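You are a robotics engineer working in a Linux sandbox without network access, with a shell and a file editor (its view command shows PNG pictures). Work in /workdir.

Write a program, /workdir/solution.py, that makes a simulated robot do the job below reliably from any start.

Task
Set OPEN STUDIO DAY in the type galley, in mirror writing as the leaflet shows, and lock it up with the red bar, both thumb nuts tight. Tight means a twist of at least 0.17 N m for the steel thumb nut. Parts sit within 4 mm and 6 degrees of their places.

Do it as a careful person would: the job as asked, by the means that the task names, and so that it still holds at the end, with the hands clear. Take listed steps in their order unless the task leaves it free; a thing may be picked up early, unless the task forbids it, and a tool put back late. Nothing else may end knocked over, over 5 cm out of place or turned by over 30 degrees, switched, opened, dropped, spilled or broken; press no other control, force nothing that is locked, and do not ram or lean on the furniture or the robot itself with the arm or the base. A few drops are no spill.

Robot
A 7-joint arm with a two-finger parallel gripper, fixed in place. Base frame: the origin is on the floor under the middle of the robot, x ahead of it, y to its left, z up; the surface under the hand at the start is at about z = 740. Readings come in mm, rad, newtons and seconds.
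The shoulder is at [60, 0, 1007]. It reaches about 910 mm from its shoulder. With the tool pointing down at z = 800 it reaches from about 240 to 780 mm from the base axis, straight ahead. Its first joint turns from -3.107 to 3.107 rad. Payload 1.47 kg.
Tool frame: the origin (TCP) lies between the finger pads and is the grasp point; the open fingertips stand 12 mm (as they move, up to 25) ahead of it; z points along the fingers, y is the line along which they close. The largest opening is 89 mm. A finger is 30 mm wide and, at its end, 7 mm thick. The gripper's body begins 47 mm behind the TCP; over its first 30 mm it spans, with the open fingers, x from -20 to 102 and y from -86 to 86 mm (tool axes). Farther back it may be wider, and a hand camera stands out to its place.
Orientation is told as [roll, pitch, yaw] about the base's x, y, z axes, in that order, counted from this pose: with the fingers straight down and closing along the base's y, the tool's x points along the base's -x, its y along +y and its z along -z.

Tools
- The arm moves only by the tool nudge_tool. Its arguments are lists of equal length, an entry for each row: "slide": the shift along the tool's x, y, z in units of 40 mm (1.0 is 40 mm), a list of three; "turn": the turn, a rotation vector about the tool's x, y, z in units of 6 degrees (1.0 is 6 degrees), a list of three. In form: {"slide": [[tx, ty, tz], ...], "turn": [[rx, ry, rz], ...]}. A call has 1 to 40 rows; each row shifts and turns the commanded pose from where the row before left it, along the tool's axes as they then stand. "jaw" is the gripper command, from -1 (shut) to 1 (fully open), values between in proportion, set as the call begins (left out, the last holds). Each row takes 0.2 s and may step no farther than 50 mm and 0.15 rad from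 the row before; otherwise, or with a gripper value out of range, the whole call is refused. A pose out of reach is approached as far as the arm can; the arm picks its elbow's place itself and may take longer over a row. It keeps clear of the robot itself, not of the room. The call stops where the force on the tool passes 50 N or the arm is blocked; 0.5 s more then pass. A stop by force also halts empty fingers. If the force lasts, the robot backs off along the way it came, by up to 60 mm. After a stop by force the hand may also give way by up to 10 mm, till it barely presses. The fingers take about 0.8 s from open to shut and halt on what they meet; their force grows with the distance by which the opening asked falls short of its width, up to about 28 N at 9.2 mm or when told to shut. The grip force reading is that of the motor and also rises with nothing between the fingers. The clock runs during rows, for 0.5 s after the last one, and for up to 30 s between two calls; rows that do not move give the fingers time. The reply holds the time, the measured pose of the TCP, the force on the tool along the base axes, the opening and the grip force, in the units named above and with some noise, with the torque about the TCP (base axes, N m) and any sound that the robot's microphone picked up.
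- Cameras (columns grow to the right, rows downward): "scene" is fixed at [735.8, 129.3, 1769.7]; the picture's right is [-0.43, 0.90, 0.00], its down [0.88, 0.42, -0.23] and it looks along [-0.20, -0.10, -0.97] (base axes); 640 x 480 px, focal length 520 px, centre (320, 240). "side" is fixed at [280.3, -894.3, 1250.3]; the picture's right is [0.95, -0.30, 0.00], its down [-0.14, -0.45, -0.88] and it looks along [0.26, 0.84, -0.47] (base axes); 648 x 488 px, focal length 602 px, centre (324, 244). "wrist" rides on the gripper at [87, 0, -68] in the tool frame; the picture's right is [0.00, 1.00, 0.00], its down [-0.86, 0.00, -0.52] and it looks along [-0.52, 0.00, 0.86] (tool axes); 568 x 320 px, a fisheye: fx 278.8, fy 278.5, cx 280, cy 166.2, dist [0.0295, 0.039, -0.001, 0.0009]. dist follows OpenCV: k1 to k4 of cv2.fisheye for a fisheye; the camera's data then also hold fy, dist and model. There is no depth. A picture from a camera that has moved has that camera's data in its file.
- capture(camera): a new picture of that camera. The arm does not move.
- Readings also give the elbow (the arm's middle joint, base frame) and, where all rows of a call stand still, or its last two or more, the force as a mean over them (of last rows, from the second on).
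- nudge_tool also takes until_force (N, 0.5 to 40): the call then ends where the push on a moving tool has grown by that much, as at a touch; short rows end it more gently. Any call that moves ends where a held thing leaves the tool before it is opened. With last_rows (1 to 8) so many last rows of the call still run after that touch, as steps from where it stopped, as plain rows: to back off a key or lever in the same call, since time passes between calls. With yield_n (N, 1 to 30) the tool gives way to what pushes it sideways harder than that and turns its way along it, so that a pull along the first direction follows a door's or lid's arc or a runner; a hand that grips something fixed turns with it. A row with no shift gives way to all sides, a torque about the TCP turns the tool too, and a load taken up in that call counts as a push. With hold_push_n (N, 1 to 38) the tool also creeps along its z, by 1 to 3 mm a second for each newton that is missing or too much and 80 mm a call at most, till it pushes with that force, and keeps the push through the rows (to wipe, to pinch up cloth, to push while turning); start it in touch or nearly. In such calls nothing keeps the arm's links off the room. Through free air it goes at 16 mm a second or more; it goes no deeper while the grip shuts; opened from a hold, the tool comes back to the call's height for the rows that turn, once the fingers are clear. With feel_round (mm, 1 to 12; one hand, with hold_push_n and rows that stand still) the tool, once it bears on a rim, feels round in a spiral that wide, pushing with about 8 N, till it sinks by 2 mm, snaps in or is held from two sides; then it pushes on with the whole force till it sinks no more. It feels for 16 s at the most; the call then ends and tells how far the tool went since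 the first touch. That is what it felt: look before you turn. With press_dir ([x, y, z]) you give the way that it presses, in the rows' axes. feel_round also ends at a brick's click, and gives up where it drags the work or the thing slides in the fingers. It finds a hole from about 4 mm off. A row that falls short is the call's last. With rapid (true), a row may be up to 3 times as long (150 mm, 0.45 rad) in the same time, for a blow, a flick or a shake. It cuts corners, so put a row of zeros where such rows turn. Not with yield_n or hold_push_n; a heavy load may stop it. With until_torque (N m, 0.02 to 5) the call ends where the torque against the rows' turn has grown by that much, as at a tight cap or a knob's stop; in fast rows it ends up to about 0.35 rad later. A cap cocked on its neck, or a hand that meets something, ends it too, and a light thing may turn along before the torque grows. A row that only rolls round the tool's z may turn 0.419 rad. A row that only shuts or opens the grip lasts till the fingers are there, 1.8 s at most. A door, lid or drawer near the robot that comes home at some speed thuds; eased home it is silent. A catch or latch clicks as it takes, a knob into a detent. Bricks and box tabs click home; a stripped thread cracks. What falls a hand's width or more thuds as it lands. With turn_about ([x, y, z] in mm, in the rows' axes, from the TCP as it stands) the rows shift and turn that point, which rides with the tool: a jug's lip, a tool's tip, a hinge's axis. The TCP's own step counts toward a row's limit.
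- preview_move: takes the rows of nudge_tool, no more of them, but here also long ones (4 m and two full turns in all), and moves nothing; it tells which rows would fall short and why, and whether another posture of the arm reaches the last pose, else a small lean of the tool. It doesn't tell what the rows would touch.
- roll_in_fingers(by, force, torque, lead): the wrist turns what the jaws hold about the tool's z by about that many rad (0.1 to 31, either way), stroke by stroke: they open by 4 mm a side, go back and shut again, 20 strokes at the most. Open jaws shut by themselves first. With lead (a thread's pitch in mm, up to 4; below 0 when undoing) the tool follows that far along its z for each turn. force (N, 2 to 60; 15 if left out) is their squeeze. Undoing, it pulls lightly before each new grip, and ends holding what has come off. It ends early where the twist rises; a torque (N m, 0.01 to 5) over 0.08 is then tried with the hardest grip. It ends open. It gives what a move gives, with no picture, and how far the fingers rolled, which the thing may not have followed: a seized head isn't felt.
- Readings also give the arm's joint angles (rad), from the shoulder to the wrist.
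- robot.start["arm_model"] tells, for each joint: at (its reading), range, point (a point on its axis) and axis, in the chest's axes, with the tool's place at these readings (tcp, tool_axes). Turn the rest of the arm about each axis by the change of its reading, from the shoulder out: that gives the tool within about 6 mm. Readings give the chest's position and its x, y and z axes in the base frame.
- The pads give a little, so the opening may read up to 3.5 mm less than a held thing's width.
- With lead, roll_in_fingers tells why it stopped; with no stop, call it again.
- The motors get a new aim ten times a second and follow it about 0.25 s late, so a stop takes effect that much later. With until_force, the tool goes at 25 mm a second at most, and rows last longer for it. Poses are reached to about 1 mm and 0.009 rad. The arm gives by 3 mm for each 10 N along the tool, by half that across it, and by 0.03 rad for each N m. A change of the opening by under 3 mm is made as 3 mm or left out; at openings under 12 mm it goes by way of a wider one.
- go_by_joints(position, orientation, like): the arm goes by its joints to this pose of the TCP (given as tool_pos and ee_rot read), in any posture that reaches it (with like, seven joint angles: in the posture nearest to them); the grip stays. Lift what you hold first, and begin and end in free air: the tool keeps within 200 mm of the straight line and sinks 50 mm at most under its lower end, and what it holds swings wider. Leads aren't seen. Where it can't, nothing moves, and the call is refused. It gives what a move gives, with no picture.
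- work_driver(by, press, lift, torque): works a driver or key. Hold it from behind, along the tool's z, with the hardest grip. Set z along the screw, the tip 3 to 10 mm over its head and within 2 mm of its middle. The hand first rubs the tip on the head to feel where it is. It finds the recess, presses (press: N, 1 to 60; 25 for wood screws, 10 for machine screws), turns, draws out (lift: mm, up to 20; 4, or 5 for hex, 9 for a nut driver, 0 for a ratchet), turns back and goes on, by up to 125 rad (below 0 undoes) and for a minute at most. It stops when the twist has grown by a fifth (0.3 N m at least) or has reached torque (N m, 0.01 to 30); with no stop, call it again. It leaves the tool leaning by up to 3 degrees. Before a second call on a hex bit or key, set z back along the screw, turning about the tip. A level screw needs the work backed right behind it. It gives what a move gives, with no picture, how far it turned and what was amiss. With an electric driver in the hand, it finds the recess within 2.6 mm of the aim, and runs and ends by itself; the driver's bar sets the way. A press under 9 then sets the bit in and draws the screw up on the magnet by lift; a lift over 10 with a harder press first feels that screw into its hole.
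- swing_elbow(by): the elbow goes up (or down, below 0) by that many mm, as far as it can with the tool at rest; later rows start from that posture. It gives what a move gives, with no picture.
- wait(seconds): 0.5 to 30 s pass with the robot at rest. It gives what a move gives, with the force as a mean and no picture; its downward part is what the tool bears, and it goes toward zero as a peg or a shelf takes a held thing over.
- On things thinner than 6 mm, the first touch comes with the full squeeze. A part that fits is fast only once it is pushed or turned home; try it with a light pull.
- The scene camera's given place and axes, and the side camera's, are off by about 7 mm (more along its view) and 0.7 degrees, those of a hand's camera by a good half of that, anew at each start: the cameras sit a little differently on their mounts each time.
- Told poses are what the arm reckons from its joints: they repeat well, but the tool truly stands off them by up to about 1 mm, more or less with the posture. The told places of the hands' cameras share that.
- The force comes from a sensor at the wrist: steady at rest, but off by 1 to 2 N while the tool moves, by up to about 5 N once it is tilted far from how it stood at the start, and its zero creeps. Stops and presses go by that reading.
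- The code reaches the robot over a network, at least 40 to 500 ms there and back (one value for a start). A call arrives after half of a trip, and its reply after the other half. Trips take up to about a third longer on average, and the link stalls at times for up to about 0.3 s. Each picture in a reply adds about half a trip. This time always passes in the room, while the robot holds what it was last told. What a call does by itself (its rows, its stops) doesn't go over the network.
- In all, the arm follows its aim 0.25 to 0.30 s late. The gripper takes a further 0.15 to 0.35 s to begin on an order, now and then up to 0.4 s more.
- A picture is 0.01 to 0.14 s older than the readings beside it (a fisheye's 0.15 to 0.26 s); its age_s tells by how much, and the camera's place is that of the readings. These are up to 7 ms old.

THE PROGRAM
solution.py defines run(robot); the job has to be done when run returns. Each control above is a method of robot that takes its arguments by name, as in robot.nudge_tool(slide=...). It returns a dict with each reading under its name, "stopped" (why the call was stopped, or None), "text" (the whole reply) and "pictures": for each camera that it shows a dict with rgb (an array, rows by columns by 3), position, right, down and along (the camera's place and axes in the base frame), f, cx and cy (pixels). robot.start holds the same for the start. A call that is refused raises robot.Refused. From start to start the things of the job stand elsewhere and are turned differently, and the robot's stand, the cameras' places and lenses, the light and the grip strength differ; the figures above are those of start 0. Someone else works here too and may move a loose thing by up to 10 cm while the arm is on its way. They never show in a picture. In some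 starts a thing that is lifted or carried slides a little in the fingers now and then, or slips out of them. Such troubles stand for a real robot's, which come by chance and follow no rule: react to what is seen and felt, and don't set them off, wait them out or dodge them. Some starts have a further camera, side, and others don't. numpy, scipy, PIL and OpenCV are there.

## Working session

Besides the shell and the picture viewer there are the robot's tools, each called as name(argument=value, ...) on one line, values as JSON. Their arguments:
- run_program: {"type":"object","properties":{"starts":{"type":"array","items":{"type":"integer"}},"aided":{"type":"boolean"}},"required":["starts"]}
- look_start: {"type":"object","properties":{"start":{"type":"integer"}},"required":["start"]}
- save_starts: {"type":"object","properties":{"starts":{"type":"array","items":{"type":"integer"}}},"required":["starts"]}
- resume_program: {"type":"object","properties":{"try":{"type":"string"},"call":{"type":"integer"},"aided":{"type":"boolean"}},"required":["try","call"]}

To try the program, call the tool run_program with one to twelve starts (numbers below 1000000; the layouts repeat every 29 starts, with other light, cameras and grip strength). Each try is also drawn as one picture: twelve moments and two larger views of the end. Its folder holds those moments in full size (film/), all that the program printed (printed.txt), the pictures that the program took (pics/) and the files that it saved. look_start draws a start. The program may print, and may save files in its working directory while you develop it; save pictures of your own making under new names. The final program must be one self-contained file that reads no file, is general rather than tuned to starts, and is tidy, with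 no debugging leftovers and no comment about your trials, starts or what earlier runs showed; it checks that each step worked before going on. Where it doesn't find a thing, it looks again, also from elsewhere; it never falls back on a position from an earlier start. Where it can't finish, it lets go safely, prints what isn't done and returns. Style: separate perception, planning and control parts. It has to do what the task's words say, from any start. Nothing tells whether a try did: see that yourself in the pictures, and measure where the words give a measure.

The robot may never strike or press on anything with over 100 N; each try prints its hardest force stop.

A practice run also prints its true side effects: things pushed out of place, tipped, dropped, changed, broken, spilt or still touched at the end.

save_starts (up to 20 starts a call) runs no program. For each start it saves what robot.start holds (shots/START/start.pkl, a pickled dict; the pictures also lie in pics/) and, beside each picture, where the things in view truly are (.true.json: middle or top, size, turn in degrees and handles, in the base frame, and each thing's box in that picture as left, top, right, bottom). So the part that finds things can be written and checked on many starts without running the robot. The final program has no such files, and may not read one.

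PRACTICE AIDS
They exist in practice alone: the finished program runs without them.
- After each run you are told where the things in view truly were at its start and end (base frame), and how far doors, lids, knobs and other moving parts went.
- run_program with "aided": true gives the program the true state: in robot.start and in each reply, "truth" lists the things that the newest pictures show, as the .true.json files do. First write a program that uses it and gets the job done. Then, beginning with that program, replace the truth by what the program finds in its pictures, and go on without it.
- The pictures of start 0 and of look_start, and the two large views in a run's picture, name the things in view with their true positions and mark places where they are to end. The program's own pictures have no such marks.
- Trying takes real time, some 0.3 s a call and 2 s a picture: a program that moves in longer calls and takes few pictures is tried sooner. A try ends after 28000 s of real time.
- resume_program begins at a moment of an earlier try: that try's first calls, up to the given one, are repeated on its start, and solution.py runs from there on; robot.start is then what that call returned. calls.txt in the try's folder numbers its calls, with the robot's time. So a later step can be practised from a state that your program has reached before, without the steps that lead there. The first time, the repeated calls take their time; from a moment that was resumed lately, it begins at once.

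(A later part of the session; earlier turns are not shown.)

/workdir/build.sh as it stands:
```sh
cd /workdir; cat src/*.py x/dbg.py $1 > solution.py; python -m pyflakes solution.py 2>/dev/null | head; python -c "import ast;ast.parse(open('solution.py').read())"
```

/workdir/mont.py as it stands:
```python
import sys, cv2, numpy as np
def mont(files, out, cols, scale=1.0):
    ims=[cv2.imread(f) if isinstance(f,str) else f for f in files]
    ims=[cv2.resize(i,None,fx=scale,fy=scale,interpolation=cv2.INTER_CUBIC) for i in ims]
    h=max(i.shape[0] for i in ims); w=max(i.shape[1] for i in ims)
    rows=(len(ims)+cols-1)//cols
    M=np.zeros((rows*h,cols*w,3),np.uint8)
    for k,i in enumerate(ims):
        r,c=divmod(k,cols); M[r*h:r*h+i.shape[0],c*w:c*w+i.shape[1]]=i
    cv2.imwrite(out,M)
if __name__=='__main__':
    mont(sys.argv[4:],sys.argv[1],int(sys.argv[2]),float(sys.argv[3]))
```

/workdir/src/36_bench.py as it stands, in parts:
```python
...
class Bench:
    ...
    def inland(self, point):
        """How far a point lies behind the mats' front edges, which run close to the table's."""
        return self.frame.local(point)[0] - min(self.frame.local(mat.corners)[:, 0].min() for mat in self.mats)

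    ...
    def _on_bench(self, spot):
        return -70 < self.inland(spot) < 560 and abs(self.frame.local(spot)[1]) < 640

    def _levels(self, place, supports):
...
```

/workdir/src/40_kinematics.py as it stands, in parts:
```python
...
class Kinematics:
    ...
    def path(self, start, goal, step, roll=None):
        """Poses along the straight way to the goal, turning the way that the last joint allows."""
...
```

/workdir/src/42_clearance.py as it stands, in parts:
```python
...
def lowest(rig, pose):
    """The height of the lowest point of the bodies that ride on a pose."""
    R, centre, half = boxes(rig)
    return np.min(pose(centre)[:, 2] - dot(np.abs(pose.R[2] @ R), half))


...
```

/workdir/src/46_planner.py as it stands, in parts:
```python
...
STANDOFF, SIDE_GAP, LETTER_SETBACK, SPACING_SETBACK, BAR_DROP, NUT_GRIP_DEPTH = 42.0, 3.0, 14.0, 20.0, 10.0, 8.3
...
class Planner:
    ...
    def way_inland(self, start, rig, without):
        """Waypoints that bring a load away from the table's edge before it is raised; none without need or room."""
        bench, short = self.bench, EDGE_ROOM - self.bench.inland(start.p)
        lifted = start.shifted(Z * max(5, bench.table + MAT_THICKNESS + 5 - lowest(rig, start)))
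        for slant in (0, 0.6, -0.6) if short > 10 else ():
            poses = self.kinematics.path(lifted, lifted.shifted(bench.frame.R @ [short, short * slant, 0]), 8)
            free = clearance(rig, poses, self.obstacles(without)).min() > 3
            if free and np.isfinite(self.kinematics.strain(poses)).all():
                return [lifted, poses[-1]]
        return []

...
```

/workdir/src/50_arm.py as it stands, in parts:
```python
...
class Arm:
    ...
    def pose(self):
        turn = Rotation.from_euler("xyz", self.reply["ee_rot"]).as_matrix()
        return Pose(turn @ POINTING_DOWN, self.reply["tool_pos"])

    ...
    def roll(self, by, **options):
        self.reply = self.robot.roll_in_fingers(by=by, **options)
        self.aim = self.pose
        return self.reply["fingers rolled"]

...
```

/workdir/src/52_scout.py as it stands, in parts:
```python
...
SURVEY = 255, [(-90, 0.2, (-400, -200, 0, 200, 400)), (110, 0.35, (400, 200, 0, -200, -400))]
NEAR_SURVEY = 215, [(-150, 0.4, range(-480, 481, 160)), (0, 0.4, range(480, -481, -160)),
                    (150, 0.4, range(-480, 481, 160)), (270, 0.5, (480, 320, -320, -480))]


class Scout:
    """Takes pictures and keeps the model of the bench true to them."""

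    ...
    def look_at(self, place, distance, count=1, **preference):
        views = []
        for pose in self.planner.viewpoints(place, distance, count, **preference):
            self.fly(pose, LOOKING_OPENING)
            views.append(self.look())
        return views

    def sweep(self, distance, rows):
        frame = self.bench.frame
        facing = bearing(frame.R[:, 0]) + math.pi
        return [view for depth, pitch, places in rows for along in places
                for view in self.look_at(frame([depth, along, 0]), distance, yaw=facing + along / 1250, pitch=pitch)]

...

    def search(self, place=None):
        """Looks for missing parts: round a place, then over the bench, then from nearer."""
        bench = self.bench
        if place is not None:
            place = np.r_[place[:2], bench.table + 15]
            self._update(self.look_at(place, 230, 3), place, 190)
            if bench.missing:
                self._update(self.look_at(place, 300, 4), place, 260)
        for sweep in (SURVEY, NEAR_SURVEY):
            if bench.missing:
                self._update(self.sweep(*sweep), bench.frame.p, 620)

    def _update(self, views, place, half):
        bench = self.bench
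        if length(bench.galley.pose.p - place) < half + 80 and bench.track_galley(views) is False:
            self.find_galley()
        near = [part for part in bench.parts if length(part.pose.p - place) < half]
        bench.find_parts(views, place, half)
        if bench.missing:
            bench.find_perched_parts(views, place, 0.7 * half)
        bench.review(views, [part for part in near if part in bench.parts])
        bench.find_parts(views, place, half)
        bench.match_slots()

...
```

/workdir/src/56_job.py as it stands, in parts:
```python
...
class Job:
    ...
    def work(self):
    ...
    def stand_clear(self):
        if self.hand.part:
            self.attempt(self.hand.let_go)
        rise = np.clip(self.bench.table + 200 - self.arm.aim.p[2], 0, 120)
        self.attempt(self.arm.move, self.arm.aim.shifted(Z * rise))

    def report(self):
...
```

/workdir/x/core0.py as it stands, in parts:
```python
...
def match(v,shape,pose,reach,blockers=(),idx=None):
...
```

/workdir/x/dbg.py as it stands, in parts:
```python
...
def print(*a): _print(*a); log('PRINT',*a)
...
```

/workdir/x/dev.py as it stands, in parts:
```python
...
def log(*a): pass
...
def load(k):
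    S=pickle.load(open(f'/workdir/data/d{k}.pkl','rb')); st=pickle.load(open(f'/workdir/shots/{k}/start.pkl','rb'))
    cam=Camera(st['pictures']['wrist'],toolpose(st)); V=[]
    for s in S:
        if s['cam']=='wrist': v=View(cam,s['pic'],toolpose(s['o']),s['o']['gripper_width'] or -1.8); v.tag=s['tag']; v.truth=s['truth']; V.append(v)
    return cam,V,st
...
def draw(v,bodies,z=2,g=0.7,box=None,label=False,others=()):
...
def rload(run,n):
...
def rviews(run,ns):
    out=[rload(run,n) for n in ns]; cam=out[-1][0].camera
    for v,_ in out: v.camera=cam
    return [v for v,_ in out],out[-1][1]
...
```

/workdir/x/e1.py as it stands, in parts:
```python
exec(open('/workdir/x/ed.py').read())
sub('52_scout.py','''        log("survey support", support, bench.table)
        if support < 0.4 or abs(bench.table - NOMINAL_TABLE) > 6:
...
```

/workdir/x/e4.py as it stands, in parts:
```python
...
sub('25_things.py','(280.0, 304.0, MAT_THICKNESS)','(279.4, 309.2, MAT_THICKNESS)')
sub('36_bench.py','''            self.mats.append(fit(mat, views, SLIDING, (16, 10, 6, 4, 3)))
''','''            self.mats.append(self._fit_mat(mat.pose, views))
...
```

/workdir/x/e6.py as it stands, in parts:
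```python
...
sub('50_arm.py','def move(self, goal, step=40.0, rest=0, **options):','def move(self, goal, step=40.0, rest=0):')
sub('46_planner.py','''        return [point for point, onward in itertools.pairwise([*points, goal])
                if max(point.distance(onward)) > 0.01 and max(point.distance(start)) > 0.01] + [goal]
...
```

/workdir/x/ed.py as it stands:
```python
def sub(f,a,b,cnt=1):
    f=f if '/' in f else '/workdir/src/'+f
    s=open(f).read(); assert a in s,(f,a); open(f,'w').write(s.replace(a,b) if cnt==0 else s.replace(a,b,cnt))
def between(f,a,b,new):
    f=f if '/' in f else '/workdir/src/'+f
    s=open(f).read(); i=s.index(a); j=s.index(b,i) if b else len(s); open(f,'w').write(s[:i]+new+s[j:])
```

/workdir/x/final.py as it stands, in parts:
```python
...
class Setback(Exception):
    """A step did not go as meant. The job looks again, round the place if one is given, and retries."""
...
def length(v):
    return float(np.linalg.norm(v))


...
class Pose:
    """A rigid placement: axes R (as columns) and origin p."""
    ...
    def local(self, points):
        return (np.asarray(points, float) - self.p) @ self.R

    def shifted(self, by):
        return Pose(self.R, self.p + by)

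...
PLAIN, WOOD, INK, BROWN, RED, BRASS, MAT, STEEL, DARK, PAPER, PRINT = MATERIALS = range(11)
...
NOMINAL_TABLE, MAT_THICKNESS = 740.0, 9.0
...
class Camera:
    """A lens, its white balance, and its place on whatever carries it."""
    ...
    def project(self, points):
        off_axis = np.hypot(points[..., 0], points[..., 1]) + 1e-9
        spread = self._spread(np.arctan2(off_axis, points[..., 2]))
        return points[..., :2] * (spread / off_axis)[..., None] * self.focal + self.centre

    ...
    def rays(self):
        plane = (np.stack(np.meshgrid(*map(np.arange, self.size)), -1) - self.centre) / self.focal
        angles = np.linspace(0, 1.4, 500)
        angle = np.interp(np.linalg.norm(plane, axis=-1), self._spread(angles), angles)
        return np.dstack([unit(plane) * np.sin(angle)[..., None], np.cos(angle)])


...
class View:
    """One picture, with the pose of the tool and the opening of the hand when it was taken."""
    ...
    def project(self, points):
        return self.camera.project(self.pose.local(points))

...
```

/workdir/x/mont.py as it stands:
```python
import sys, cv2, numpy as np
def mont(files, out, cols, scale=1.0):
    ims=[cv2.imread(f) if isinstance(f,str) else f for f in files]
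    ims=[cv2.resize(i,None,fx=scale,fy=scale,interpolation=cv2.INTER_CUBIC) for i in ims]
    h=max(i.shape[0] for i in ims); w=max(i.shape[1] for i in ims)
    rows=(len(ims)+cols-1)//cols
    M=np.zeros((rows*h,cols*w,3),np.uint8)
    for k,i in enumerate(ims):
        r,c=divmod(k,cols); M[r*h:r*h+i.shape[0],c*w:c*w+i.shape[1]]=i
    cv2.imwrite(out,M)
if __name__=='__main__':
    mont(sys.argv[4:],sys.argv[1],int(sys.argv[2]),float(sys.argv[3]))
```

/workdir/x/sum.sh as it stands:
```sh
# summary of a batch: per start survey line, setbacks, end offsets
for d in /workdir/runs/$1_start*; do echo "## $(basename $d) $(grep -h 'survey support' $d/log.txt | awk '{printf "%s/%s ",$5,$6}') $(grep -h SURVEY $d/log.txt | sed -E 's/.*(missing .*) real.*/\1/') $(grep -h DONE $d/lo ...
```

```bash
cd /workdir && bash x/sum.sh 030; grep -n "slipped" -B14 -A40 runs/030_start194/log.txt | grep -v " view \|settle" | cut -c1-220 | head -70
```

```text
## 030_start176 0.81/739.30  missing {} 623 1376 2028.86 94.94
179:T~ 254:I 536:nut~ 
## 030_start177 0.70/739.98  missing {} 914 1958 2757.68 178.36
171:T 254:I 303:O~ 324:D 330:S 354:T 375:U 385:I 391:D 412:D 433:I 613:D 
## 030_start190 0.72/739.93  missing {} 749 1497 2170.38 108.81
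222:D~ 268:I 299:I 322:I 366:O 441:D 
## 030_start193 0.68/739.40  missing {} 715 1578 2213.22 103.70
150:reglet 173:reglet 313:I 632:nut 
## 030_start194 0.65/740.60  missing {} 1273 3059 4795.38 1896.89
235:I 267:I 365:D 737:nut~ 
## 030_start195 0.72/739.63  missing {} 676 1627 2242.71 97.69
43:P 206:U 238:D 277:I 377:D 391:D 
## 030_start198 0.70/739.87  missing {} 734 1685 2324.41 115.33
122:reglet 147:reglet 272:I 604:nut~ 636:nut~ 
## 030_start200 0.73/739.97  missing {} 673 1390 2053.64 103.06
68:E 104:E 134:E 325:I 
## 030_start202 0.70/739.87  missing {} 650 1453 2121.48 122.56
266:O~ 527:nut 557:nut~ 
377-516 967 galley 0.68 360.50 [-0.54 -0.056] 0.002
378-516 967 confirm D True 0.61 134.50 0.54 1732.66 (0.113 0.010)
379-516 967 confirm A True 0.54 152.50 0.69 1556.65 (0.34 0.015)
380-516 967 confirm Y True 0.59 139.50 0.75 1676.21 (0.53 0.001)
381-516 967 confirm wide quad True 0.36 76.00 0.90 4392.65 (0.85 0.002)
382-516 967 confirm red bar True 0.75 150.50 0.71 7104.90 (0.158 0.001)
383-516 967 == slot 18 nut [415.49 325.47 759.45] 0.86
384-518 972 untwist [-0.38 0.59 1.20 2.14 -0.72 0.90 2.38]
386-522 981 confirm nut True 0.80 70.00 0.039 575.67 (0.158 0.015)
387-525 987 gripped nut 24.80 24.80 [-0.40 0.25 0.23] [-0.27 0.062 27.15]
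388-527 988 STOP nudge_tool stopped in row 4: the held thing left the tool; the commanded pose is  now the measured one 
389:527 989 PRINT Setback: the nut slipped out.
393-535 1005 perched nut ()
398-543 1028 perched nut ()
399-544 1055 untwist [-0.037 0.38 -1.00 1.94 0.57 0.91 -0.99]
410-566 1082 galley 0.68 1546.00 [0.43 -0.111] 0.001
411-566 1082 perched nut ()
412-566 1082 confirm red bar True 0.59 400.00 0.58 13106.35 (0.43 0.002)
413-566 1082 confirm nut False 0.53 242.00 0.28 1705.46 (0.61 0.84)
418-577 1127 untwist [-0.045 -0.78 0.93 2.89 0.33 0.70 1.07]
421-584 1138 untwist [0.017 0.33 1.18 2.22 -0.95 0.83 1.75]
423-588 1149 untwist [0.075 0.28 1.12 2.23 -0.89 0.80 1.72]
```

View /workdir/runs/030_start194/film.png

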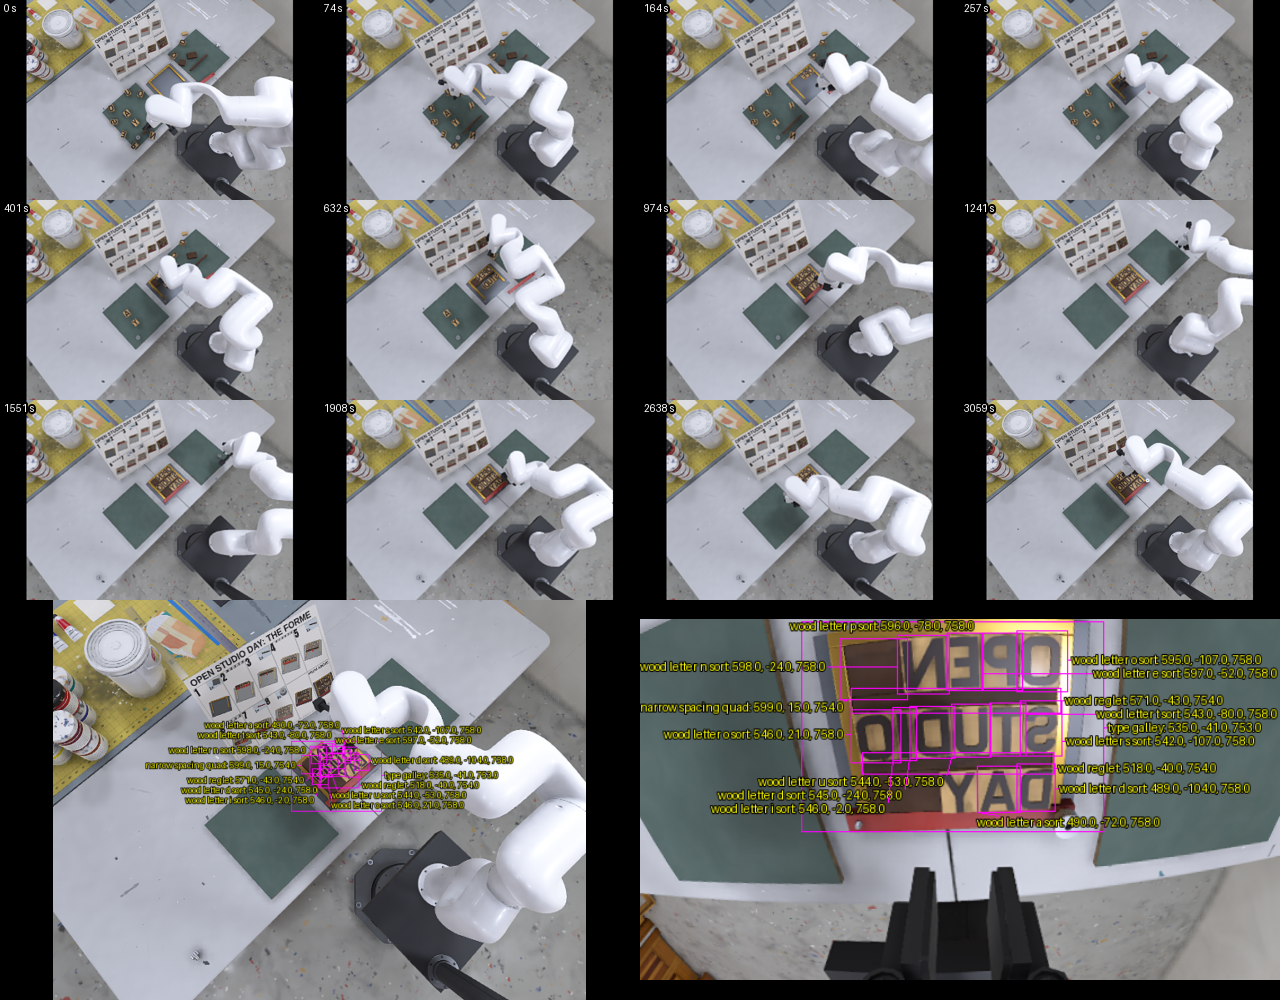

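```bash
cd /workdir && ls runs/030_start194/film runs/030_start194/pics | head -30; sed -n '520,530p' runs/030_start194/calls.txt | cut -c1-200; grep "^52[4-8] " runs/030_start194/moves.txt | cut -c1-200; cat runs/030_start194/pics/*scene*.json | head -40
```

```text
runs/030_start194/film:
00_0s.png
01_74s.png
02_164s.png
03_257s.png
04_401s.png
05_632s.png
06_974s.png
07_1241s.png
08_1551s.png
09_1908s.png
10_2638s.png
11_3059s.png

runs/030_start194/pics:
000_scene.json
000_scene.png
000_side.json
000_side.png
000_wrist.json
000_wrist.png
005_wrist.json
005_wrist.png
009_wrist.json
009_wrist.png
011_wrist.json
011_wrist.png
013_wrist.json
013_wrist.png
016_wrist.json
520 977.8 s go_by_joints
521 980.8 s nudge_tool
522 980.9 s capture
523 982.1 s nudge_tool
524 985.0 s nudge_tool
525 986.9 s nudge_tool
526 987.7 s nudge_tool
527 989.0 s nudge_tool
528 990.1 s nudge_tool
529 991.3 s nudge_tool
530 995.1 s nudge_tool
524 985 R1434 nudge [415.40 325.30 786.60] g[-362.15 -129.29 40.00] r[0.002 -0.002 2.01] f[-0.20 0.20 -0.100] t[-0.030 -0.040 0.010] w42.3 j[0.30 0.36 0.44 2.19 -0.25 0.64 2.05] n11 
525 987 R1436 nudge [415.30 325.20 786.70] g[-362.04 -129.39 40.10] r[0.002 -0.002 2.01] f[-0.50 0.30 0.20] t[-0.080 -0.040 0.010] w24.8 j[0.30 0.36 0.44 2.19 -0.25 0.64 2.05] n1 
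526 988 R1437 nudge [415.10 324.90 791.60] g[-361.74 -129.58 45.00] r[0.002 -0.002 2.01] f[-0.40 0.40 -0.50] t[-0.060 -0.060 0.000] w24.8 j[0.30 0.35 0.44 2.19 -0.24 0.65 2.04] n1 
527 989 R1439 nudge [460.20 326.70 793.60] g[-364.85 -84.55 47.00] r[0.002 -0.003 2.01] f[-0.50 1.20 2.10] t[-0.010 -0.040 0.010] w10.9 j[0.29 0.44 0.41 2.04 -0.26 0.71 1.99] n6 ['stopped in row 4']
528 990 R1441 nudge [460.30 326.00 814.40] g[-364.16 -84.43 67.80] r[0.002 -0.002 2.01] f[-0.30 0.20 -0.80] t[-0.040 -0.050 0.010] w10.9 j[0.28 0.39 0.42 2.04 -0.23 0.75 1.97] n2 
{"position": [293.4, 250.9, 1796.9], "right": [-0.6901, -0.7237, 0.0], "down": [-0.7017, 0.6691, -0.245], "along": [0.1773, -0.1691, -0.9695], "f": 414.9, "cx": 320.0, "cy": 240.0, "age_s": 0.047}
```

```bash
cd /workdir && cat > x/d1.py <<'EOF'
exec(open('/workdir/x/dev.py').read())
import json
run='030_start194'
im=cv2.imread(f'/workdir/runs/{run}/film/11_3059s.png'); print(im.shape)
j=json.load(open(f'/workdir/runs/{run}/pics/000_scene.json')); j['rgb']=im[:,:,::-1]
cam=Camera(j,Pose()); u=np.array([(195-53)/533*640,(957-600)/400*480]); r=cam.mount.R@cam.rays[int(u[1]),int(u[0])]
p=cam.mount.p+r*(750-cam.mount.p[2])/r[2]; print(u,p,np.hypot(p[0]-60,p[1]))
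L=open(f'/workdir/runs/{run}/log.txt').read().split('\n'); i=[k for k,l in enumerate(L) if 'slipped' in l][0]
n=[int(l.split()[3]) for l in L[i:] if ' view ' in l][0]; print(n)
V,B=rviews(run,range(n,n+7)); print(B.frame.local(p),B.inland(p))
a=cv2.resize(im[int(u[1])-40:int(u[1])+40,int(u[0])-71:int(u[0])+71],(568,320),interpolation=cv2.INTER_CUBIC)
ims=[draw(v,[],z=1) for v in V[:5]]+[a]
cv2.imwrite('/workdir/x/o.png',cv2.resize(np.vstack([np.hstack(ims[:3]),np.hstack(ims[3:])]),None,fx=.75,fy=.75,interpolation=cv2.INTER_AREA))
EOF
python x/d1.py
```

```text
(400, 640, 3)Traceback (most recent call last):
  File "/workdir/x/d1.py", line 6, in <module>
    cam=Camera(j,Pose()); u=np.array([(195-53)/533*640,(957-600)/400*480]); r=cam.mount.R@cam.rays[int(u[1]),int(u[0])]
                                                                                          ~~~~~~~~^^^^^^^^^^^^^^^^^^^^^
IndexError: index 428 is out of bounds for axis 0 with size 400
```

View /workdir/x/o.png

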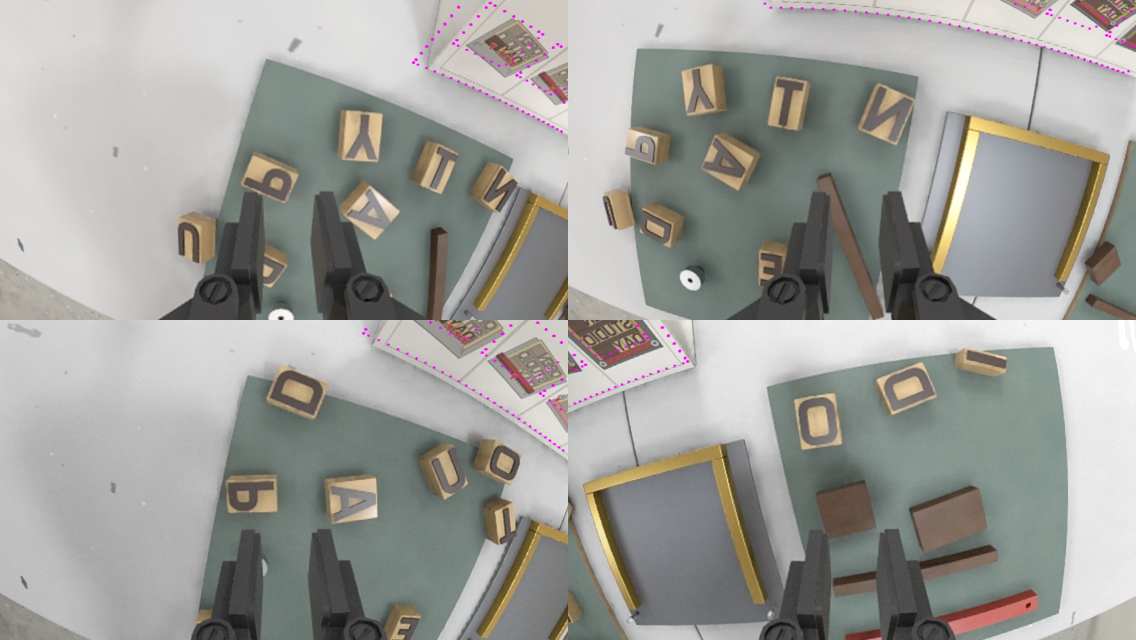

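```bash
cd /workdir && sed -i "s#^im=cv2.imread(\(.*\)); print(im.shape)#im=cv2.resize(cv2.imread(\1)[:,53:587],(640,480))#" x/d1.py && python x/d1.py
```

```text
[170.51 428.4 ] [398.87 634.31 750.  ] 719.1519980668864
99
[-126.83  676.49    9.4 ] 24.08917352951282
```

View /workdir/x/o.png

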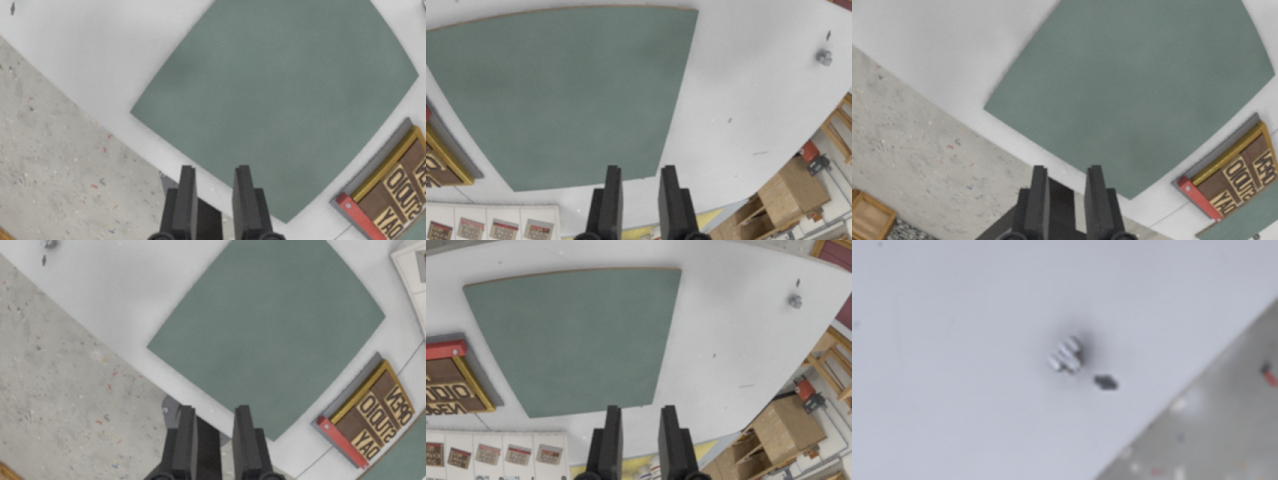

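```bash
cd /workdir && cat > x/d2.py <<'EOF'
import glob,re,os,numpy as np
for d in sorted(glob.glob('/workdir/runs/0[23]*_start*')):
    if not os.path.exists(d+'/log.txt'): continue
    L=open(d+'/log.txt').read().split('\n'); M={int(l.split()[0]):l for l in open(d+'/moves.txt')}
    for i,l in enumerate(L):
        m=re.match(r'(\d+) \d+ PRINT Setback: the (.*) slipped out',l)
        if not m: continue
        c,name=int(m[1]),m[2]
        g=[int(x.split()[0]) for x in L[:i] if ' gripped ' in x][-1]
        P=lambda k:np.array(re.search(r'\[(.*?)\]',M[k])[1].split(),float)
        yaw=float(re.search(r' r\[(.*?)\]',M[c])[1].split()[2])
        nx=[x for x in L[i:] if re.search(r'(== slot \d+|== rearrange|perched) '+name+r' \(?\(?\[',x)]
        q=np.array(re.search(r'\[(.*?)\]',nx[0])[1].split(),float) if nx else np.full(3,np.nan)
        t=lambda k:float(M[k].split()[1])
        dd=(q-P(c))[:2]; tx=np.array([-np.cos(yaw),-np.sin(yaw)]); ty=np.array([-np.sin(yaw),np.cos(yaw)])
        print(os.path.basename(d)[:3],d.split('start')[1],name[:6].ljust(6),'call+%d'%(c-g),'dt %d'%(t(c)-t(g)),'rise %.0f'%(P(c)-P(g))[2],'went %.0f'%np.hypot(*(P(c)-P(g))[:2]),re.search(r' w(\S+)',M[c])[1],'found tx %.0f ty %.0f z %.0f'%(dd@tx,dd@ty,q[2]))
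EOF
python x/d2.py
```

```text
020 19 reglet call+2 dt 7 rise 48 went 596 0.0 found tx 85 ty 183 z 757
023 35 O      call+2 dt 4 rise 40 went 185 12.8 found tx -6 ty -49 z 758
023 35 A      call+1 dt 2 rise 39 went 0 29.1 found tx 6 ty -1 z 761
023 36 E      call+2 dt 3 rise 38 went 112 0.0 found tx -36 ty -38 z 761
023 36 U      call+2 dt 4 rise 40 went 116 0.0 found tx 11 ty -30 z 752
023 40 D      call+2 dt 6 rise 40 went 256 0.0 found tx -16 ty -8 z 761
023 43 nut    call+2 dt 5 rise 39 went 335 0.0 found tx 56 ty -19 z 750
025 31 A      call+2 dt 4 rise 38 went 113 0.0 found tx -2 ty -38 z 761
025 33 P      call+2 dt 7 rise 33 went 243 0.0 found tx 5 ty -1 z 761
025 54 O      call+2 dt 4 rise 39 went 165 7.8 found tx -9 ty 13 z 756
025 56 S      call+1 dt 2 rise 39 went 0 20.8 found tx 11 ty -5 z 760
025 56 D      call+2 dt 5 rise 38 went 211 25.6 found tx -16 ty -29 z 760
028 132 reglet call+2 dt 4 rise 38 went 253 0.0 found tx 5 ty -6 z 762
028 132 D      call+1 dt 1 rise 47 went 1 29.2 found tx 45 ty -27 z 752
028 132 nut    call+1 dt 1 rise 42 went 0 0.0 found tx -293 ty -117 z 779
028 137 I      call+1 dt 2 rise 40 went 0 0.0 found tx 8 ty 0 z 756
028 138 P      call+1 dt 2 rise 40 went 0 28.8 found tx 1 ty -0 z 761
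029 146 T      call+2 dt 4 rise 39 went 129 29.2 found tx -18 ty -11 z 760
029 147 A      call+2 dt 6 rise 37 went 273 0.0 found tx -52 ty -10 z 761
029 147 nut    call+2 dt 4 rise 39 went 137 0.0 found tx 55 ty 23 z 759
029 161 T      call+2 dt 3 rise 38 went 43 9.2 found tx 13 ty -25 z 761
029 161 T      call+2 dt 5 rise 40 went 151 13.3 found tx -16 ty -11 z 758
029 165 I      call+2 dt 3 rise 38 went 2 0.0 found tx -11 ty 14 z 757
029 165 reglet call+1 dt 1 rise 38 went 0 0.0 found tx 2 ty 13 z 756
029 167 S      call+2 dt 2 rise 39 went 90 17.6 found tx 74 ty 0 z 760
029 167 D      call+2 dt 3 rise 48 went 165 0.0 found tx 38 ty -69 z 756
030 190 I      call+2 dt 3 rise 48 went 2 10.1 found tx -18 ty -16 z 747
030 193 N      call+2 dt 5 rise 39 went 159 14.1 found tx -16 ty 9 z 757
030 194 nut    call+2 dt 2 rise 7 went 45 10.9 found tx 739 ty 312 z 752
030 195 U      call+2 dt 4 rise 38 went 27 0.0 found tx 7 ty -10 z 760
030 195 D      call+1 dt 3 rise 48 went 1 0.0 found tx -1 ty 9 z 751
030 198 wide q call+1 dt 2 rise 38 went 0 23.2 found tx -1 ty 0 z 757
030 202 D      call+2 dt 5 rise 39 went 254 0.0 found tx -14 ty -35 z 760
```

```bash
cd /workdir && cat > x/d3.py <<'EOF'
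exec(open('/workdir/x/dev.py').read())
R={}
for d in sorted(glob.glob('/workdir/runs/0[23][03589]_start*')):
    if os.path.exists(d+'/v020.pkl'): R[int(d.split('start')[1])%29]=os.path.basename(d)
ims=[]
for l in range(29):
    v,B=rload(R[l],20); st=pickle.load(open(f'/workdir/shots/{l}/start.pkl','rb')); pic=st['pictures']['scene']; s=View(Camera(pic,Pose()),pic)
    xs=np.arange(520,-260,-7.); ys=np.arange(880,-881,-7.); P=B.frame(np.dstack([np.tile(xs[:,None],(1,len(ys))),np.tile(ys,(len(xs),1)),np.zeros((len(xs),len(ys)))]))
    uv=s.project(P).astype(np.float32); im=cv2.remap(cv2.GaussianBlur(pic['rgb'][:,:,::-1],(0,0),.8),uv[...,0],uv[...,1],cv2.INTER_LINEAR)
    r=np.hypot(P[...,0]-60,P[...,1]); im[np.abs(r-800)<4]=(0,0,255); cv2.putText(im,str(l),(2,12),0,.45,(255,0,0),1); ims.append(im)
ims.append(0*im)
cv2.imwrite('/workdir/x/o.png',np.vstack([np.hstack(ims[i:i+5]) for i in range(0,30,5)]))
EOF
python x/d3.py
```

```text
(no output)
```

View /workdir/x/o.png

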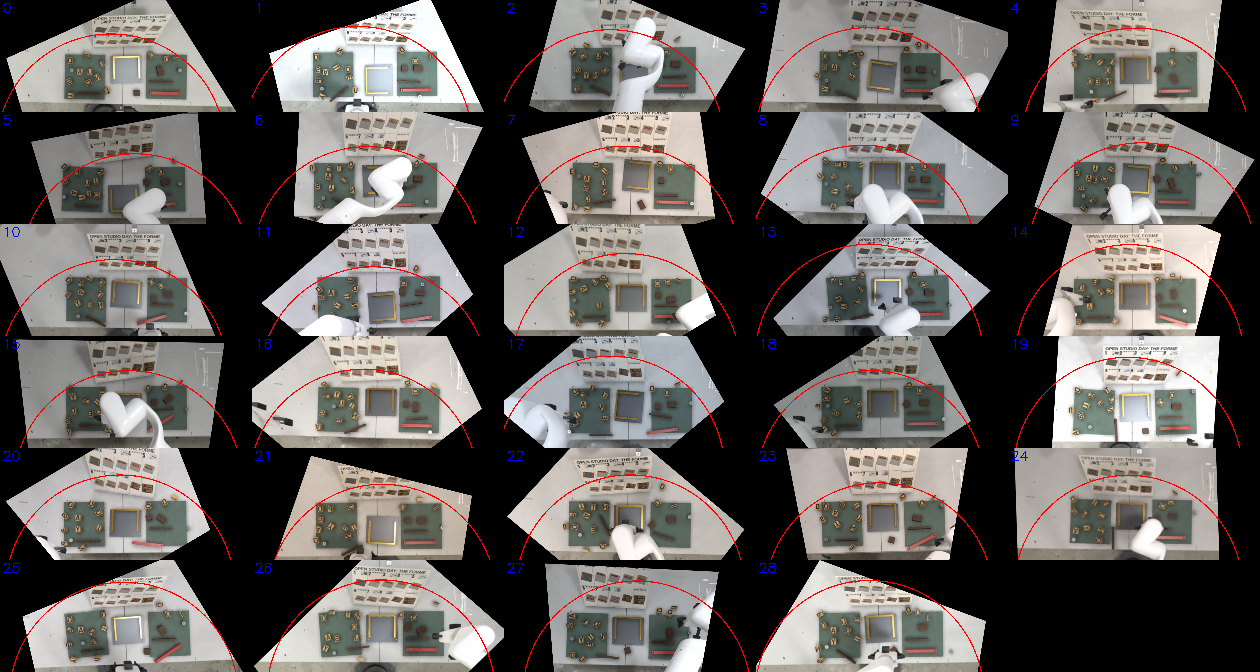

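```bash
cd /workdir && cat > x/p.py <<'EOF'
exec(open('/workdir/x/ed.py').read())
sub('52_scout.py','''(270, 0.5, (480, 320, -320, -480))]
''','''(270, 0.5, (480, 320, -320, -480))]

# Places on the bare table beyond the mats, as (depth, distance along the bench), to which a part may roll.
OUTSKIRTS = [(depth, side * along) for side in (1, -1) for depth, along in ((-70, 660), (130, 600), (290, 400))]
''')
between('52_scout.py','    def search(self, place=None):','    def _update(self','''    def search(self, place):
        """Looks for missing parts: round a place, then over the bench, beyond the mats, and from nearer."""
        bench = self.bench
        place = np.r_[place[:2], bench.table + 15]
        self._update(self.look_at(place, 230, 3), place, 190)
        if bench.missing:
            self._update(self.look_at(place, 300, 4), place, 260)
        if bench.missing:
            self._update(self.sweep(*SURVEY), bench.frame.p, 620)
        for spot in sorted((bench.frame([*spot, 15]) for spot in OUTSKIRTS), key=lambda spot: length(spot - place)):
            if bench.missing:
                self._update(self.look_at(spot, 280, 3), spot, 220)
        if bench.missing:
            self._update(self.sweep(*NEAR_SURVEY), bench.frame.p, 620)

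''')
sub('36_bench.py','''        return -70 < self.inland(spot) < 560 and abs(self.frame.local(spot)[1]) < 640
''','''        return -70 < self.inland(spot) < 560 and abs(self.frame.local(spot)[1]) < 880
''')
sub('46_planner.py','''        lifted = start.shifted(Z * max(5, bench.table + MAT_THICKNESS + 5 - lowest(rig, start)))
''','''        lifted = start.shifted(Z * (NUT_GRIP_DEPTH + 5 + max(0, bench.table + MAT_THICKNESS - lowest(rig, start))))
''')
EOF
python x/p.py; grep -n "\.search(" src/5*.py; cat x/mkres.py x/b2.py; bash final.sh
```

```text
src/52_scout.py:153:            self.search(part.pose.p)
src/52_scout.py:174:                self.search(part.pose.p)
src/54_hand.py:143:        self.scout.search(part.pose.p)
src/56_job.py:60:            self.scout.search(place)
src/56_job.py:73:            return self.scout.search(bench.galley.pose.p)
# usage: mkres.py run view body.py  -> x/extra.py : restores the job's state and runs body(job)
import sys,pickle,base64,zlib,cv2,numpy as np
run,n,body=sys.argv[1],int(sys.argv[2]),sys.argv[3]
d=pickle.load(open(f'/workdir/runs/{run}/v{n:03d}.pkl','rb')); k=int(run.split('start')[1])%29
st=pickle.load(open(f'/workdir/shots/{k}/start.pkl','rb'))
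pic=dict(d['pic']); pic['rgb']=None
blob=dict(state=d['state'],balance=d['balance'],pic=pic,start={q:st[q] for q in ('arm_model','chest axes','chest position')})
open('/workdir/x/extra.py','w').write(f'''
import base64,zlib
_B=pickle.loads(zlib.decompress(base64.b64decode({base64.b64encode(zlib.compress(pickle.dumps(blob)))!r})))
def _restore(robot):
    r=_Robot(robot); r.start=dict(robot.start); r.start.update(_B['start'])
    pic=dict(_B['pic']); pic['rgb']=np.full((320,568,3),99,np.uint8); r.start['pictures']=dict(wrist=pic)
    j=Job(r); s=_B['state']; B=j.bench; cam=j.scout.camera; cam.balance=_B['balance']; cam.mount=Pose(*s['mount'])
    B.table=s['table']; B.frame=Pose(*s['frame']); B.mats=[Body(BOARD,Pose(R,p)) for _,R,p in s['mats']]
    B.galley=Body(GALLEY,Pose(*s['galley'][1:])); B.leaflet=Body(LEAFLET,Pose(*s['leaflet'][1:]))
    B.parts=[Part(SHAPES[nm],Pose(R,p),[],{{}},flat,None if k is None else SLOTS[k],inspected=True) for nm,R,p,flat,k in s['parts']]
    for p in B.parts: p.readings={{p.name:Reading(p,1000,0.7,True)}}
    return j
def truths(j,word): return [t for t in j.robot.last.get('truth') or [] if word in t['name']]
{open(body).read()}
def run(robot):
    try: body(_restore(robot))
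    except Exception: log('CRASH'); _L.write(traceback.format_exc()); _L.flush(); _print(traceback.format_exc()[-600:])
    log('DONE real',time.time()-_S['t'],'cpu',time.process_time())
''')
def body(j):
    B=j.bench
    for p in B.parts:
        if p.slot: p.home=True
    j.work()
unused local edges spacing
write-only attributes set()
2699 lines; over 120: 0 over 130: 0
```

```bash
cd /workdir && cat > x/b3.py <<'EOF'
def body(j):
    B=j.bench
    for p in B.parts:
        if p.slot: p.home=True
    j.setback=Setback('x',j.arm.pose.p)
    j.work(); j.stand_clear(); j.report()
EOF
python x/mkres.py 030_start194 99 x/b3.py && bash build.sh x/extra.py
```

```text
(no output)
```

resume_program(try="runs/030_start194", call=527)

```text
start 194: the program ran to its end; ended at 1572 s after 199 calls; force stops 0; side effects: none; picture: runs/031_start194/film.png
truly, at the start (base frame, mm): type galley middle [535.0, -41.0, 753.0], turned -92.0 degrees; wood letter o sort middle [602.0, 135.0, 761.0], turned 30.0 degrees; wood letter p sort middle [396.0, 373.0, 761.0], turned 2.0 degrees; wood letter e sort middle [489.0, 375.0, 761.0], turned -148.0 degrees; wood letter n sort middle [366.0, 257.0, 758.0], turned -145.0 degrees; narrow spacing quad middle [570.0, -206.0, 757.0], turned 31.0 degrees; wood reglet middle [415.0, 215.0, 757.0], turned -90.0 degrees; wood letter s sort middle [584.0, 368.0, 761.0], turned -41.0 degrees; wood letter t sort middle [498.0, 136.0, 761.0], turned 66.0 degrees; wood letter u sort middle [665.0, 186.0, 761.0], turned -102.0 degrees; wood letter d sort middle [659.0, 326.0, 761.0], turned 66.0 degrees; wood letter i sort middle [714.0, -383.0, 747.0], turned -40.0 degrees; wood letter o sort middle [642.0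, -200.0, 761.0], turned -167.0 degrees; wood reglet middle [495.0, -285.0, 757.0], turned -90.0 degrees; wood letter d sort middle [670.0, -312.0, 761.0], turned 111.0 degrees; wood letter a sort middle [568.0, 278.0, 761.0], turned -94.0 degrees
truly, at the end (base frame, mm): type galley middle [535.0, -41.0, 753.0], turned -92.0 degrees; wood letter o sort middle [596.0, -107.0, 758.0], turned 88.0 degrees; wood letter p sort middle [596.0, -77.0, 758.0], turned -92.0 degrees; wood letter e sort middle [597.0, -52.0, 758.0], turned -92.0 degrees; wood letter n sort middle [598.0, -23.0, 758.0], turned 89.0 degrees; narrow spacing quad middle [599.0, 15.0, 754.0], turned 88.0 degrees; wood reglet middle [571.0, -43.0, 754.0], turned -92.0 degrees; wood letter s sort middle [543.0, -107.0, 758.0], turned -92.0 degrees; wood letter t sort middle [543.0, -81.0, 758.0], turned -92.0 degrees; wood letter u sort middle [544.0, -53.0, 758.0], turned -92.0 degrees; wood letter d sort middle [545.0, -24.0, 758.0], turned -92.0 degrees; wood letter i sort middle [546.0, -2.0, 758.0], turned -92.0 degrees; wood letter o sort middle [546.0, 21.0, 758.0], turned -92.0 degrees; wood reglet middle [518.0, -40.0, 754.0], turned -92.0 degrees; wood letter d sort middle [490.0, -105.0, 758.0], turned -91.0 degrees; wood letter a sort middle [491.0, -73.0, 758.0], turned -91.0 degrees
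Setback: the nut has shifted.
Setback: found no grip on the nut.
The forme is set and locked up.
```

```bash
cd /workdir && grep -v " view \|settle\|rolled\|galley\|confirm [A-Zrw]\|confirm narrow" runs/031_start194/log.txt | cut -c1-200 | head -50
```

```text
0 989 SURVEY table 740.60 mount [87.65 -2.58 -57.52] missing {'nut': 1} real 855.44
14 1020 == slot 18 nut [436.60 367.08 762.00] None
14 1020 == rearrange nut [436.60 367.08 762.00] 1 True
17 1029 confirm nut True 0.72 72.00 0.21 575.93 (0.69 0.008)
20 1034 gripped nut 24.50 24.80 [-0.24 0.110 -0.050] [-0.168 21.00 14.35]
26 1044 held nut 0.81 slid 0.81 54.00 [-0.138 0.000 0.052] [0.000 0.013 -0.000]
38 1068 == slot 18 nut [443.23 333.81 759.45] 0.86
41 1075 confirm nut True 0.79 70.00 0.040 575.95 (0.26 0.20)
44 1081 gripped nut 24.80 24.80 [-0.37 0.150 -0.130] [-0.20 0.187 26.75]
50 1090 held nut 0.74 slid 0.75 66.00 [-0.134 -0.000 0.27] [0.000 0.008 -0.000]
50 1090 room 8.47 8.47
50 1090 askew? [-0.121 0.000 26.91] 0.008
53 1094 nut down 20.14 [-0.021 -0.093 6.44] [-0.33 -0.094 26.90] TOUCH
54 1094 held nut 0.68 slid 0.69 66.00 [-0.123 -0.000 0.118] [0.000 0.001 -0.000]
54 1094 askew? [-0.142 -0.000 26.96] 0.011
58 1108 confirm nut True 0.80 76.00 0.33 377.01 (0.32 0.037)
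93 1245 STOP roll_in_fingers the twist at the wrist rose to the torque asked for  
94 1274 == slot 19 nut [492.92 -474.39 750.38] None
94 1274 == rearrange nut [492.92 -474.39 750.38] 1 False
98 1280 confirm nut False 0.57 60.00 0.34 561.68 (6.06 0.28)
98 1280 PRINT Setback: the nut has shifted.
98 1280 == slot 19 nut [492.14 -471.24 745.27] None
98 1280 == rearrange nut [492.14 -471.24 745.27] 1 False
98 1280 PRINT Setback: found no grip on the nut.
112 1314 == slot 19 nut [492.40 -474.11 751.36] None
112 1314 == rearrange nut [492.40 -474.11 751.36] 1 False
116 1322 confirm nut False 0.76 63.00 0.31 569.56 (0.078 0.007)
119 1328 gripped nut 24.00 24.80 [-0.25 0.47 0.21] [4.38 20.61 17.77]
123 1336 held nut 0.83 slid 0.83 43.00 [0.063 0.000 -0.43] [-0.000 -0.001 0.000]
135 1359 == slot 19 nut [425.33 -411.30 759.45] 0.86
138 1372 confirm nut True 0.76 71.00 0.031 575.10 (0.30 0.081)
141 1378 gripped nut 24.80 24.80 [-0.46 0.100 0.27] [-0.66 0.66 27.15]
147 1387 held nut 0.78 slid 0.79 65.00 [-0.118 0.000 0.173] [-0.000 0.013 0.000]
147 1387 room 11.90 11.90
147 1387 askew? [-0.170 0.000 27.23] 0.012
152 1393 nut down 20.13 [-0.015 -0.133 6.43] [0.27 0.41 27.22] TOUCH
153 1393 held nut 0.78 slid 0.78 65.00 [0.033 -0.000 0.36] [-0.000 0.012 0.000]
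153 1393 askew? [-0.165 0.000 27.58] 0.020
157 1408 confirm nut True 0.83 72.00 0.24 31.22 (0.48 0.21)
192 1544 STOP roll_in_fingers the twist at the wrist rose to the torque asked for  
198 1570 confirm nut True 0.76 88.00 0.31 411.49 (0.64 0.30)
198 1570 confirm nut True 0.74 101.00 0.30 410.38 (0.32 0.038)
198 1570 END ((O [1.47 0.000]) (P [1.46 0.000]) (E [0.78 0.000]) (N [0.94 0.000]) (na [-0.83 0.000]) (re [0.43 0.000]) (S [1.25 -0.000]) (T [1.35 0.000]) (U [0.77 -0.000]) (D [0.85 -0.000]) (I [1.20 -
199 1572 PRINT The forme is set and locked up.
199 1572 DONE real 1619.05 cpu 35.38
```

View /workdir/runs/031_start194/film.png

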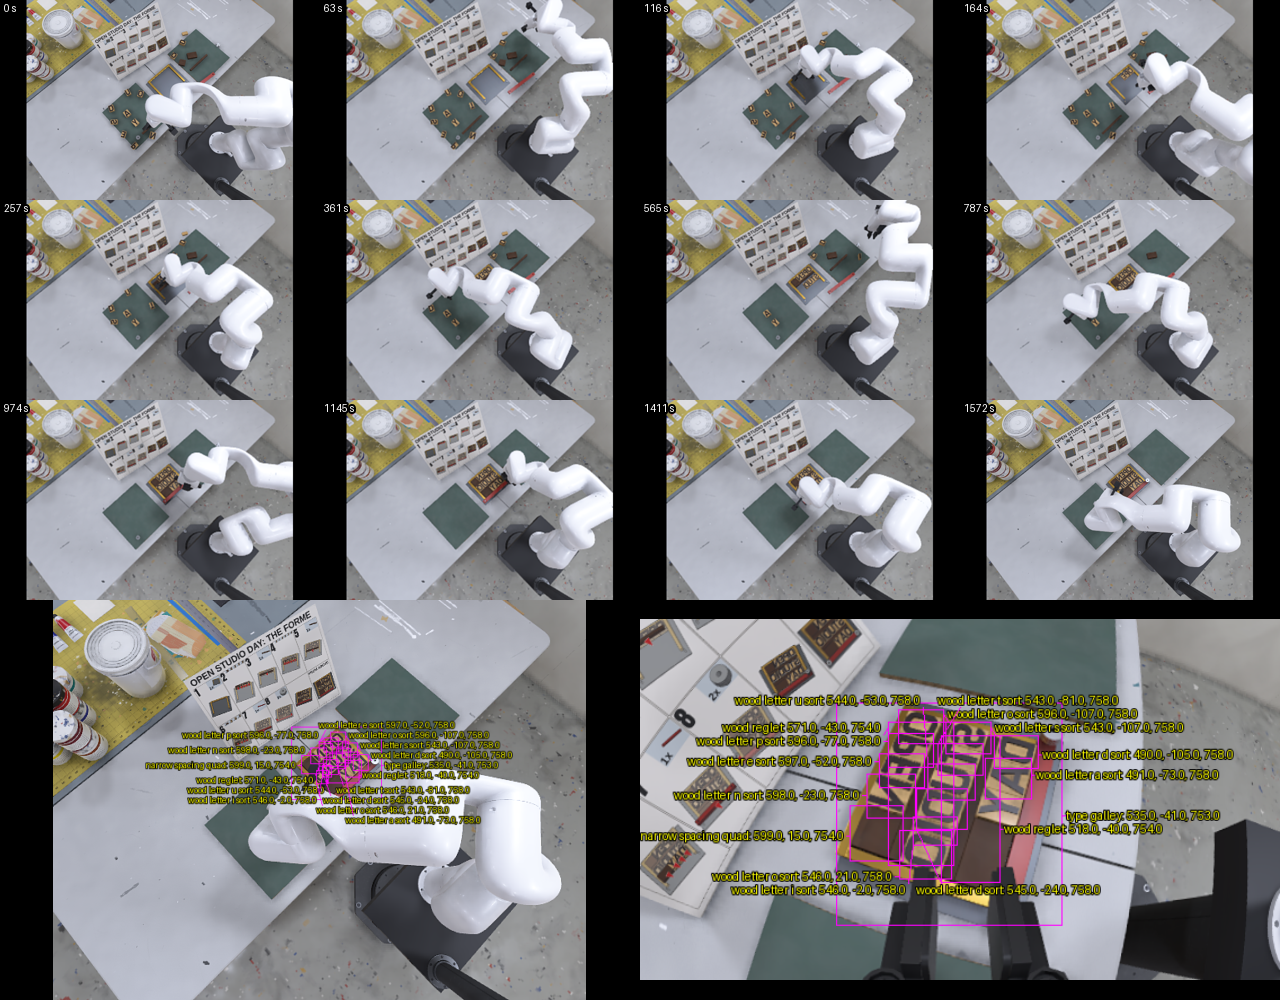

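resume_program(try="runs/030_start194", call=532)

```text
start 194: the program ran to its end; ended at 1852 s after 289 calls; force stops 0; side effects: none; picture: runs/032_start194/film.png
truly, at the start (base frame, mm): type galley middle [535.0, -41.0, 753.0], turned -92.0 degrees; wood letter o sort middle [602.0, 135.0, 761.0], turned 30.0 degrees; wood letter p sort middle [396.0, 373.0, 761.0], turned 2.0 degrees; wood letter e sort middle [489.0, 375.0, 761.0], turned -148.0 degrees; wood letter n sort middle [366.0, 257.0, 758.0], turned -145.0 degrees; narrow spacing quad middle [570.0, -206.0, 757.0], turned 31.0 degrees; wood reglet middle [415.0, 215.0, 757.0], turned -90.0 degrees; wood letter s sort middle [584.0, 368.0, 761.0], turned -41.0 degrees; wood letter t sort middle [498.0, 136.0, 761.0], turned 66.0 degrees; wood letter u sort middle [665.0, 186.0, 761.0], turned -102.0 degrees; wood letter d sort middle [659.0, 326.0, 761.0], turned 66.0 degrees; wood letter i sort middle [714.0, -383.0, 747.0], turned -40.0 degrees; wood letter o sort middle [642.0, -200.0, 761.0], turned -167.0 degrees; wood reglet middle [495.0, -285.0, 757.0], turned -90.0 degrees; wood letter d sort middle [670.0, -312.0, 761.0], turned 111.0 degrees; wood letter a sort middle [568.0, 278.0, 761.0], turned -94.0 degrees
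truly, at the end (base frame, mm): type galley middle [535.0, -41.0, 753.0], turned -92.0 degrees; wood letter o sort middle [595.0, -107.0, 758.0], turned 88.0 degrees; wood letter p sort middle [596.0, -77.0, 758.0], turned -92.0 degrees; wood letter e sort middle [597.0, -52.0, 758.0], turned -92.0 degrees; wood letter n sort middle [598.0, -23.0, 758.0], turned 88.0 degrees; narrow spacing quad middle [599.0, 15.0, 754.0], turned 88.0 degrees; wood reglet middle [571.0, -42.0, 754.0], turned -92.0 degrees; wood letter s sort middle [542.0, -107.0, 758.0], turned -92.0 degrees; wood letter t sort middle [543.0, -80.0, 758.0], turned -92.0 degrees; wood letter u sort middle [544.0, -53.0, 758.0], turned -92.0 degrees; wood letter d sort middle [545.0, -24.0, 758.0], turned -92.0 degrees; wood letter i sort middle [546.0, -1.0, 758.0], turned -92.0 degrees; wood letter o sort middle [547.0, 22.0, 758.0], turned -92.0 degrees; wood reglet middle [518.0, -40.0, 754.0], turned -92.0 degrees; wood letter d sort middle [489.0, -104.0, 758.0], turned -92.0 degrees; wood letter a sort middle [491.0, -72.0, 758.0], turned -92.0 degrees
Setback: the nut has shifted.
Setback: found no grip on the nut.
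The forme is set and locked up.
```

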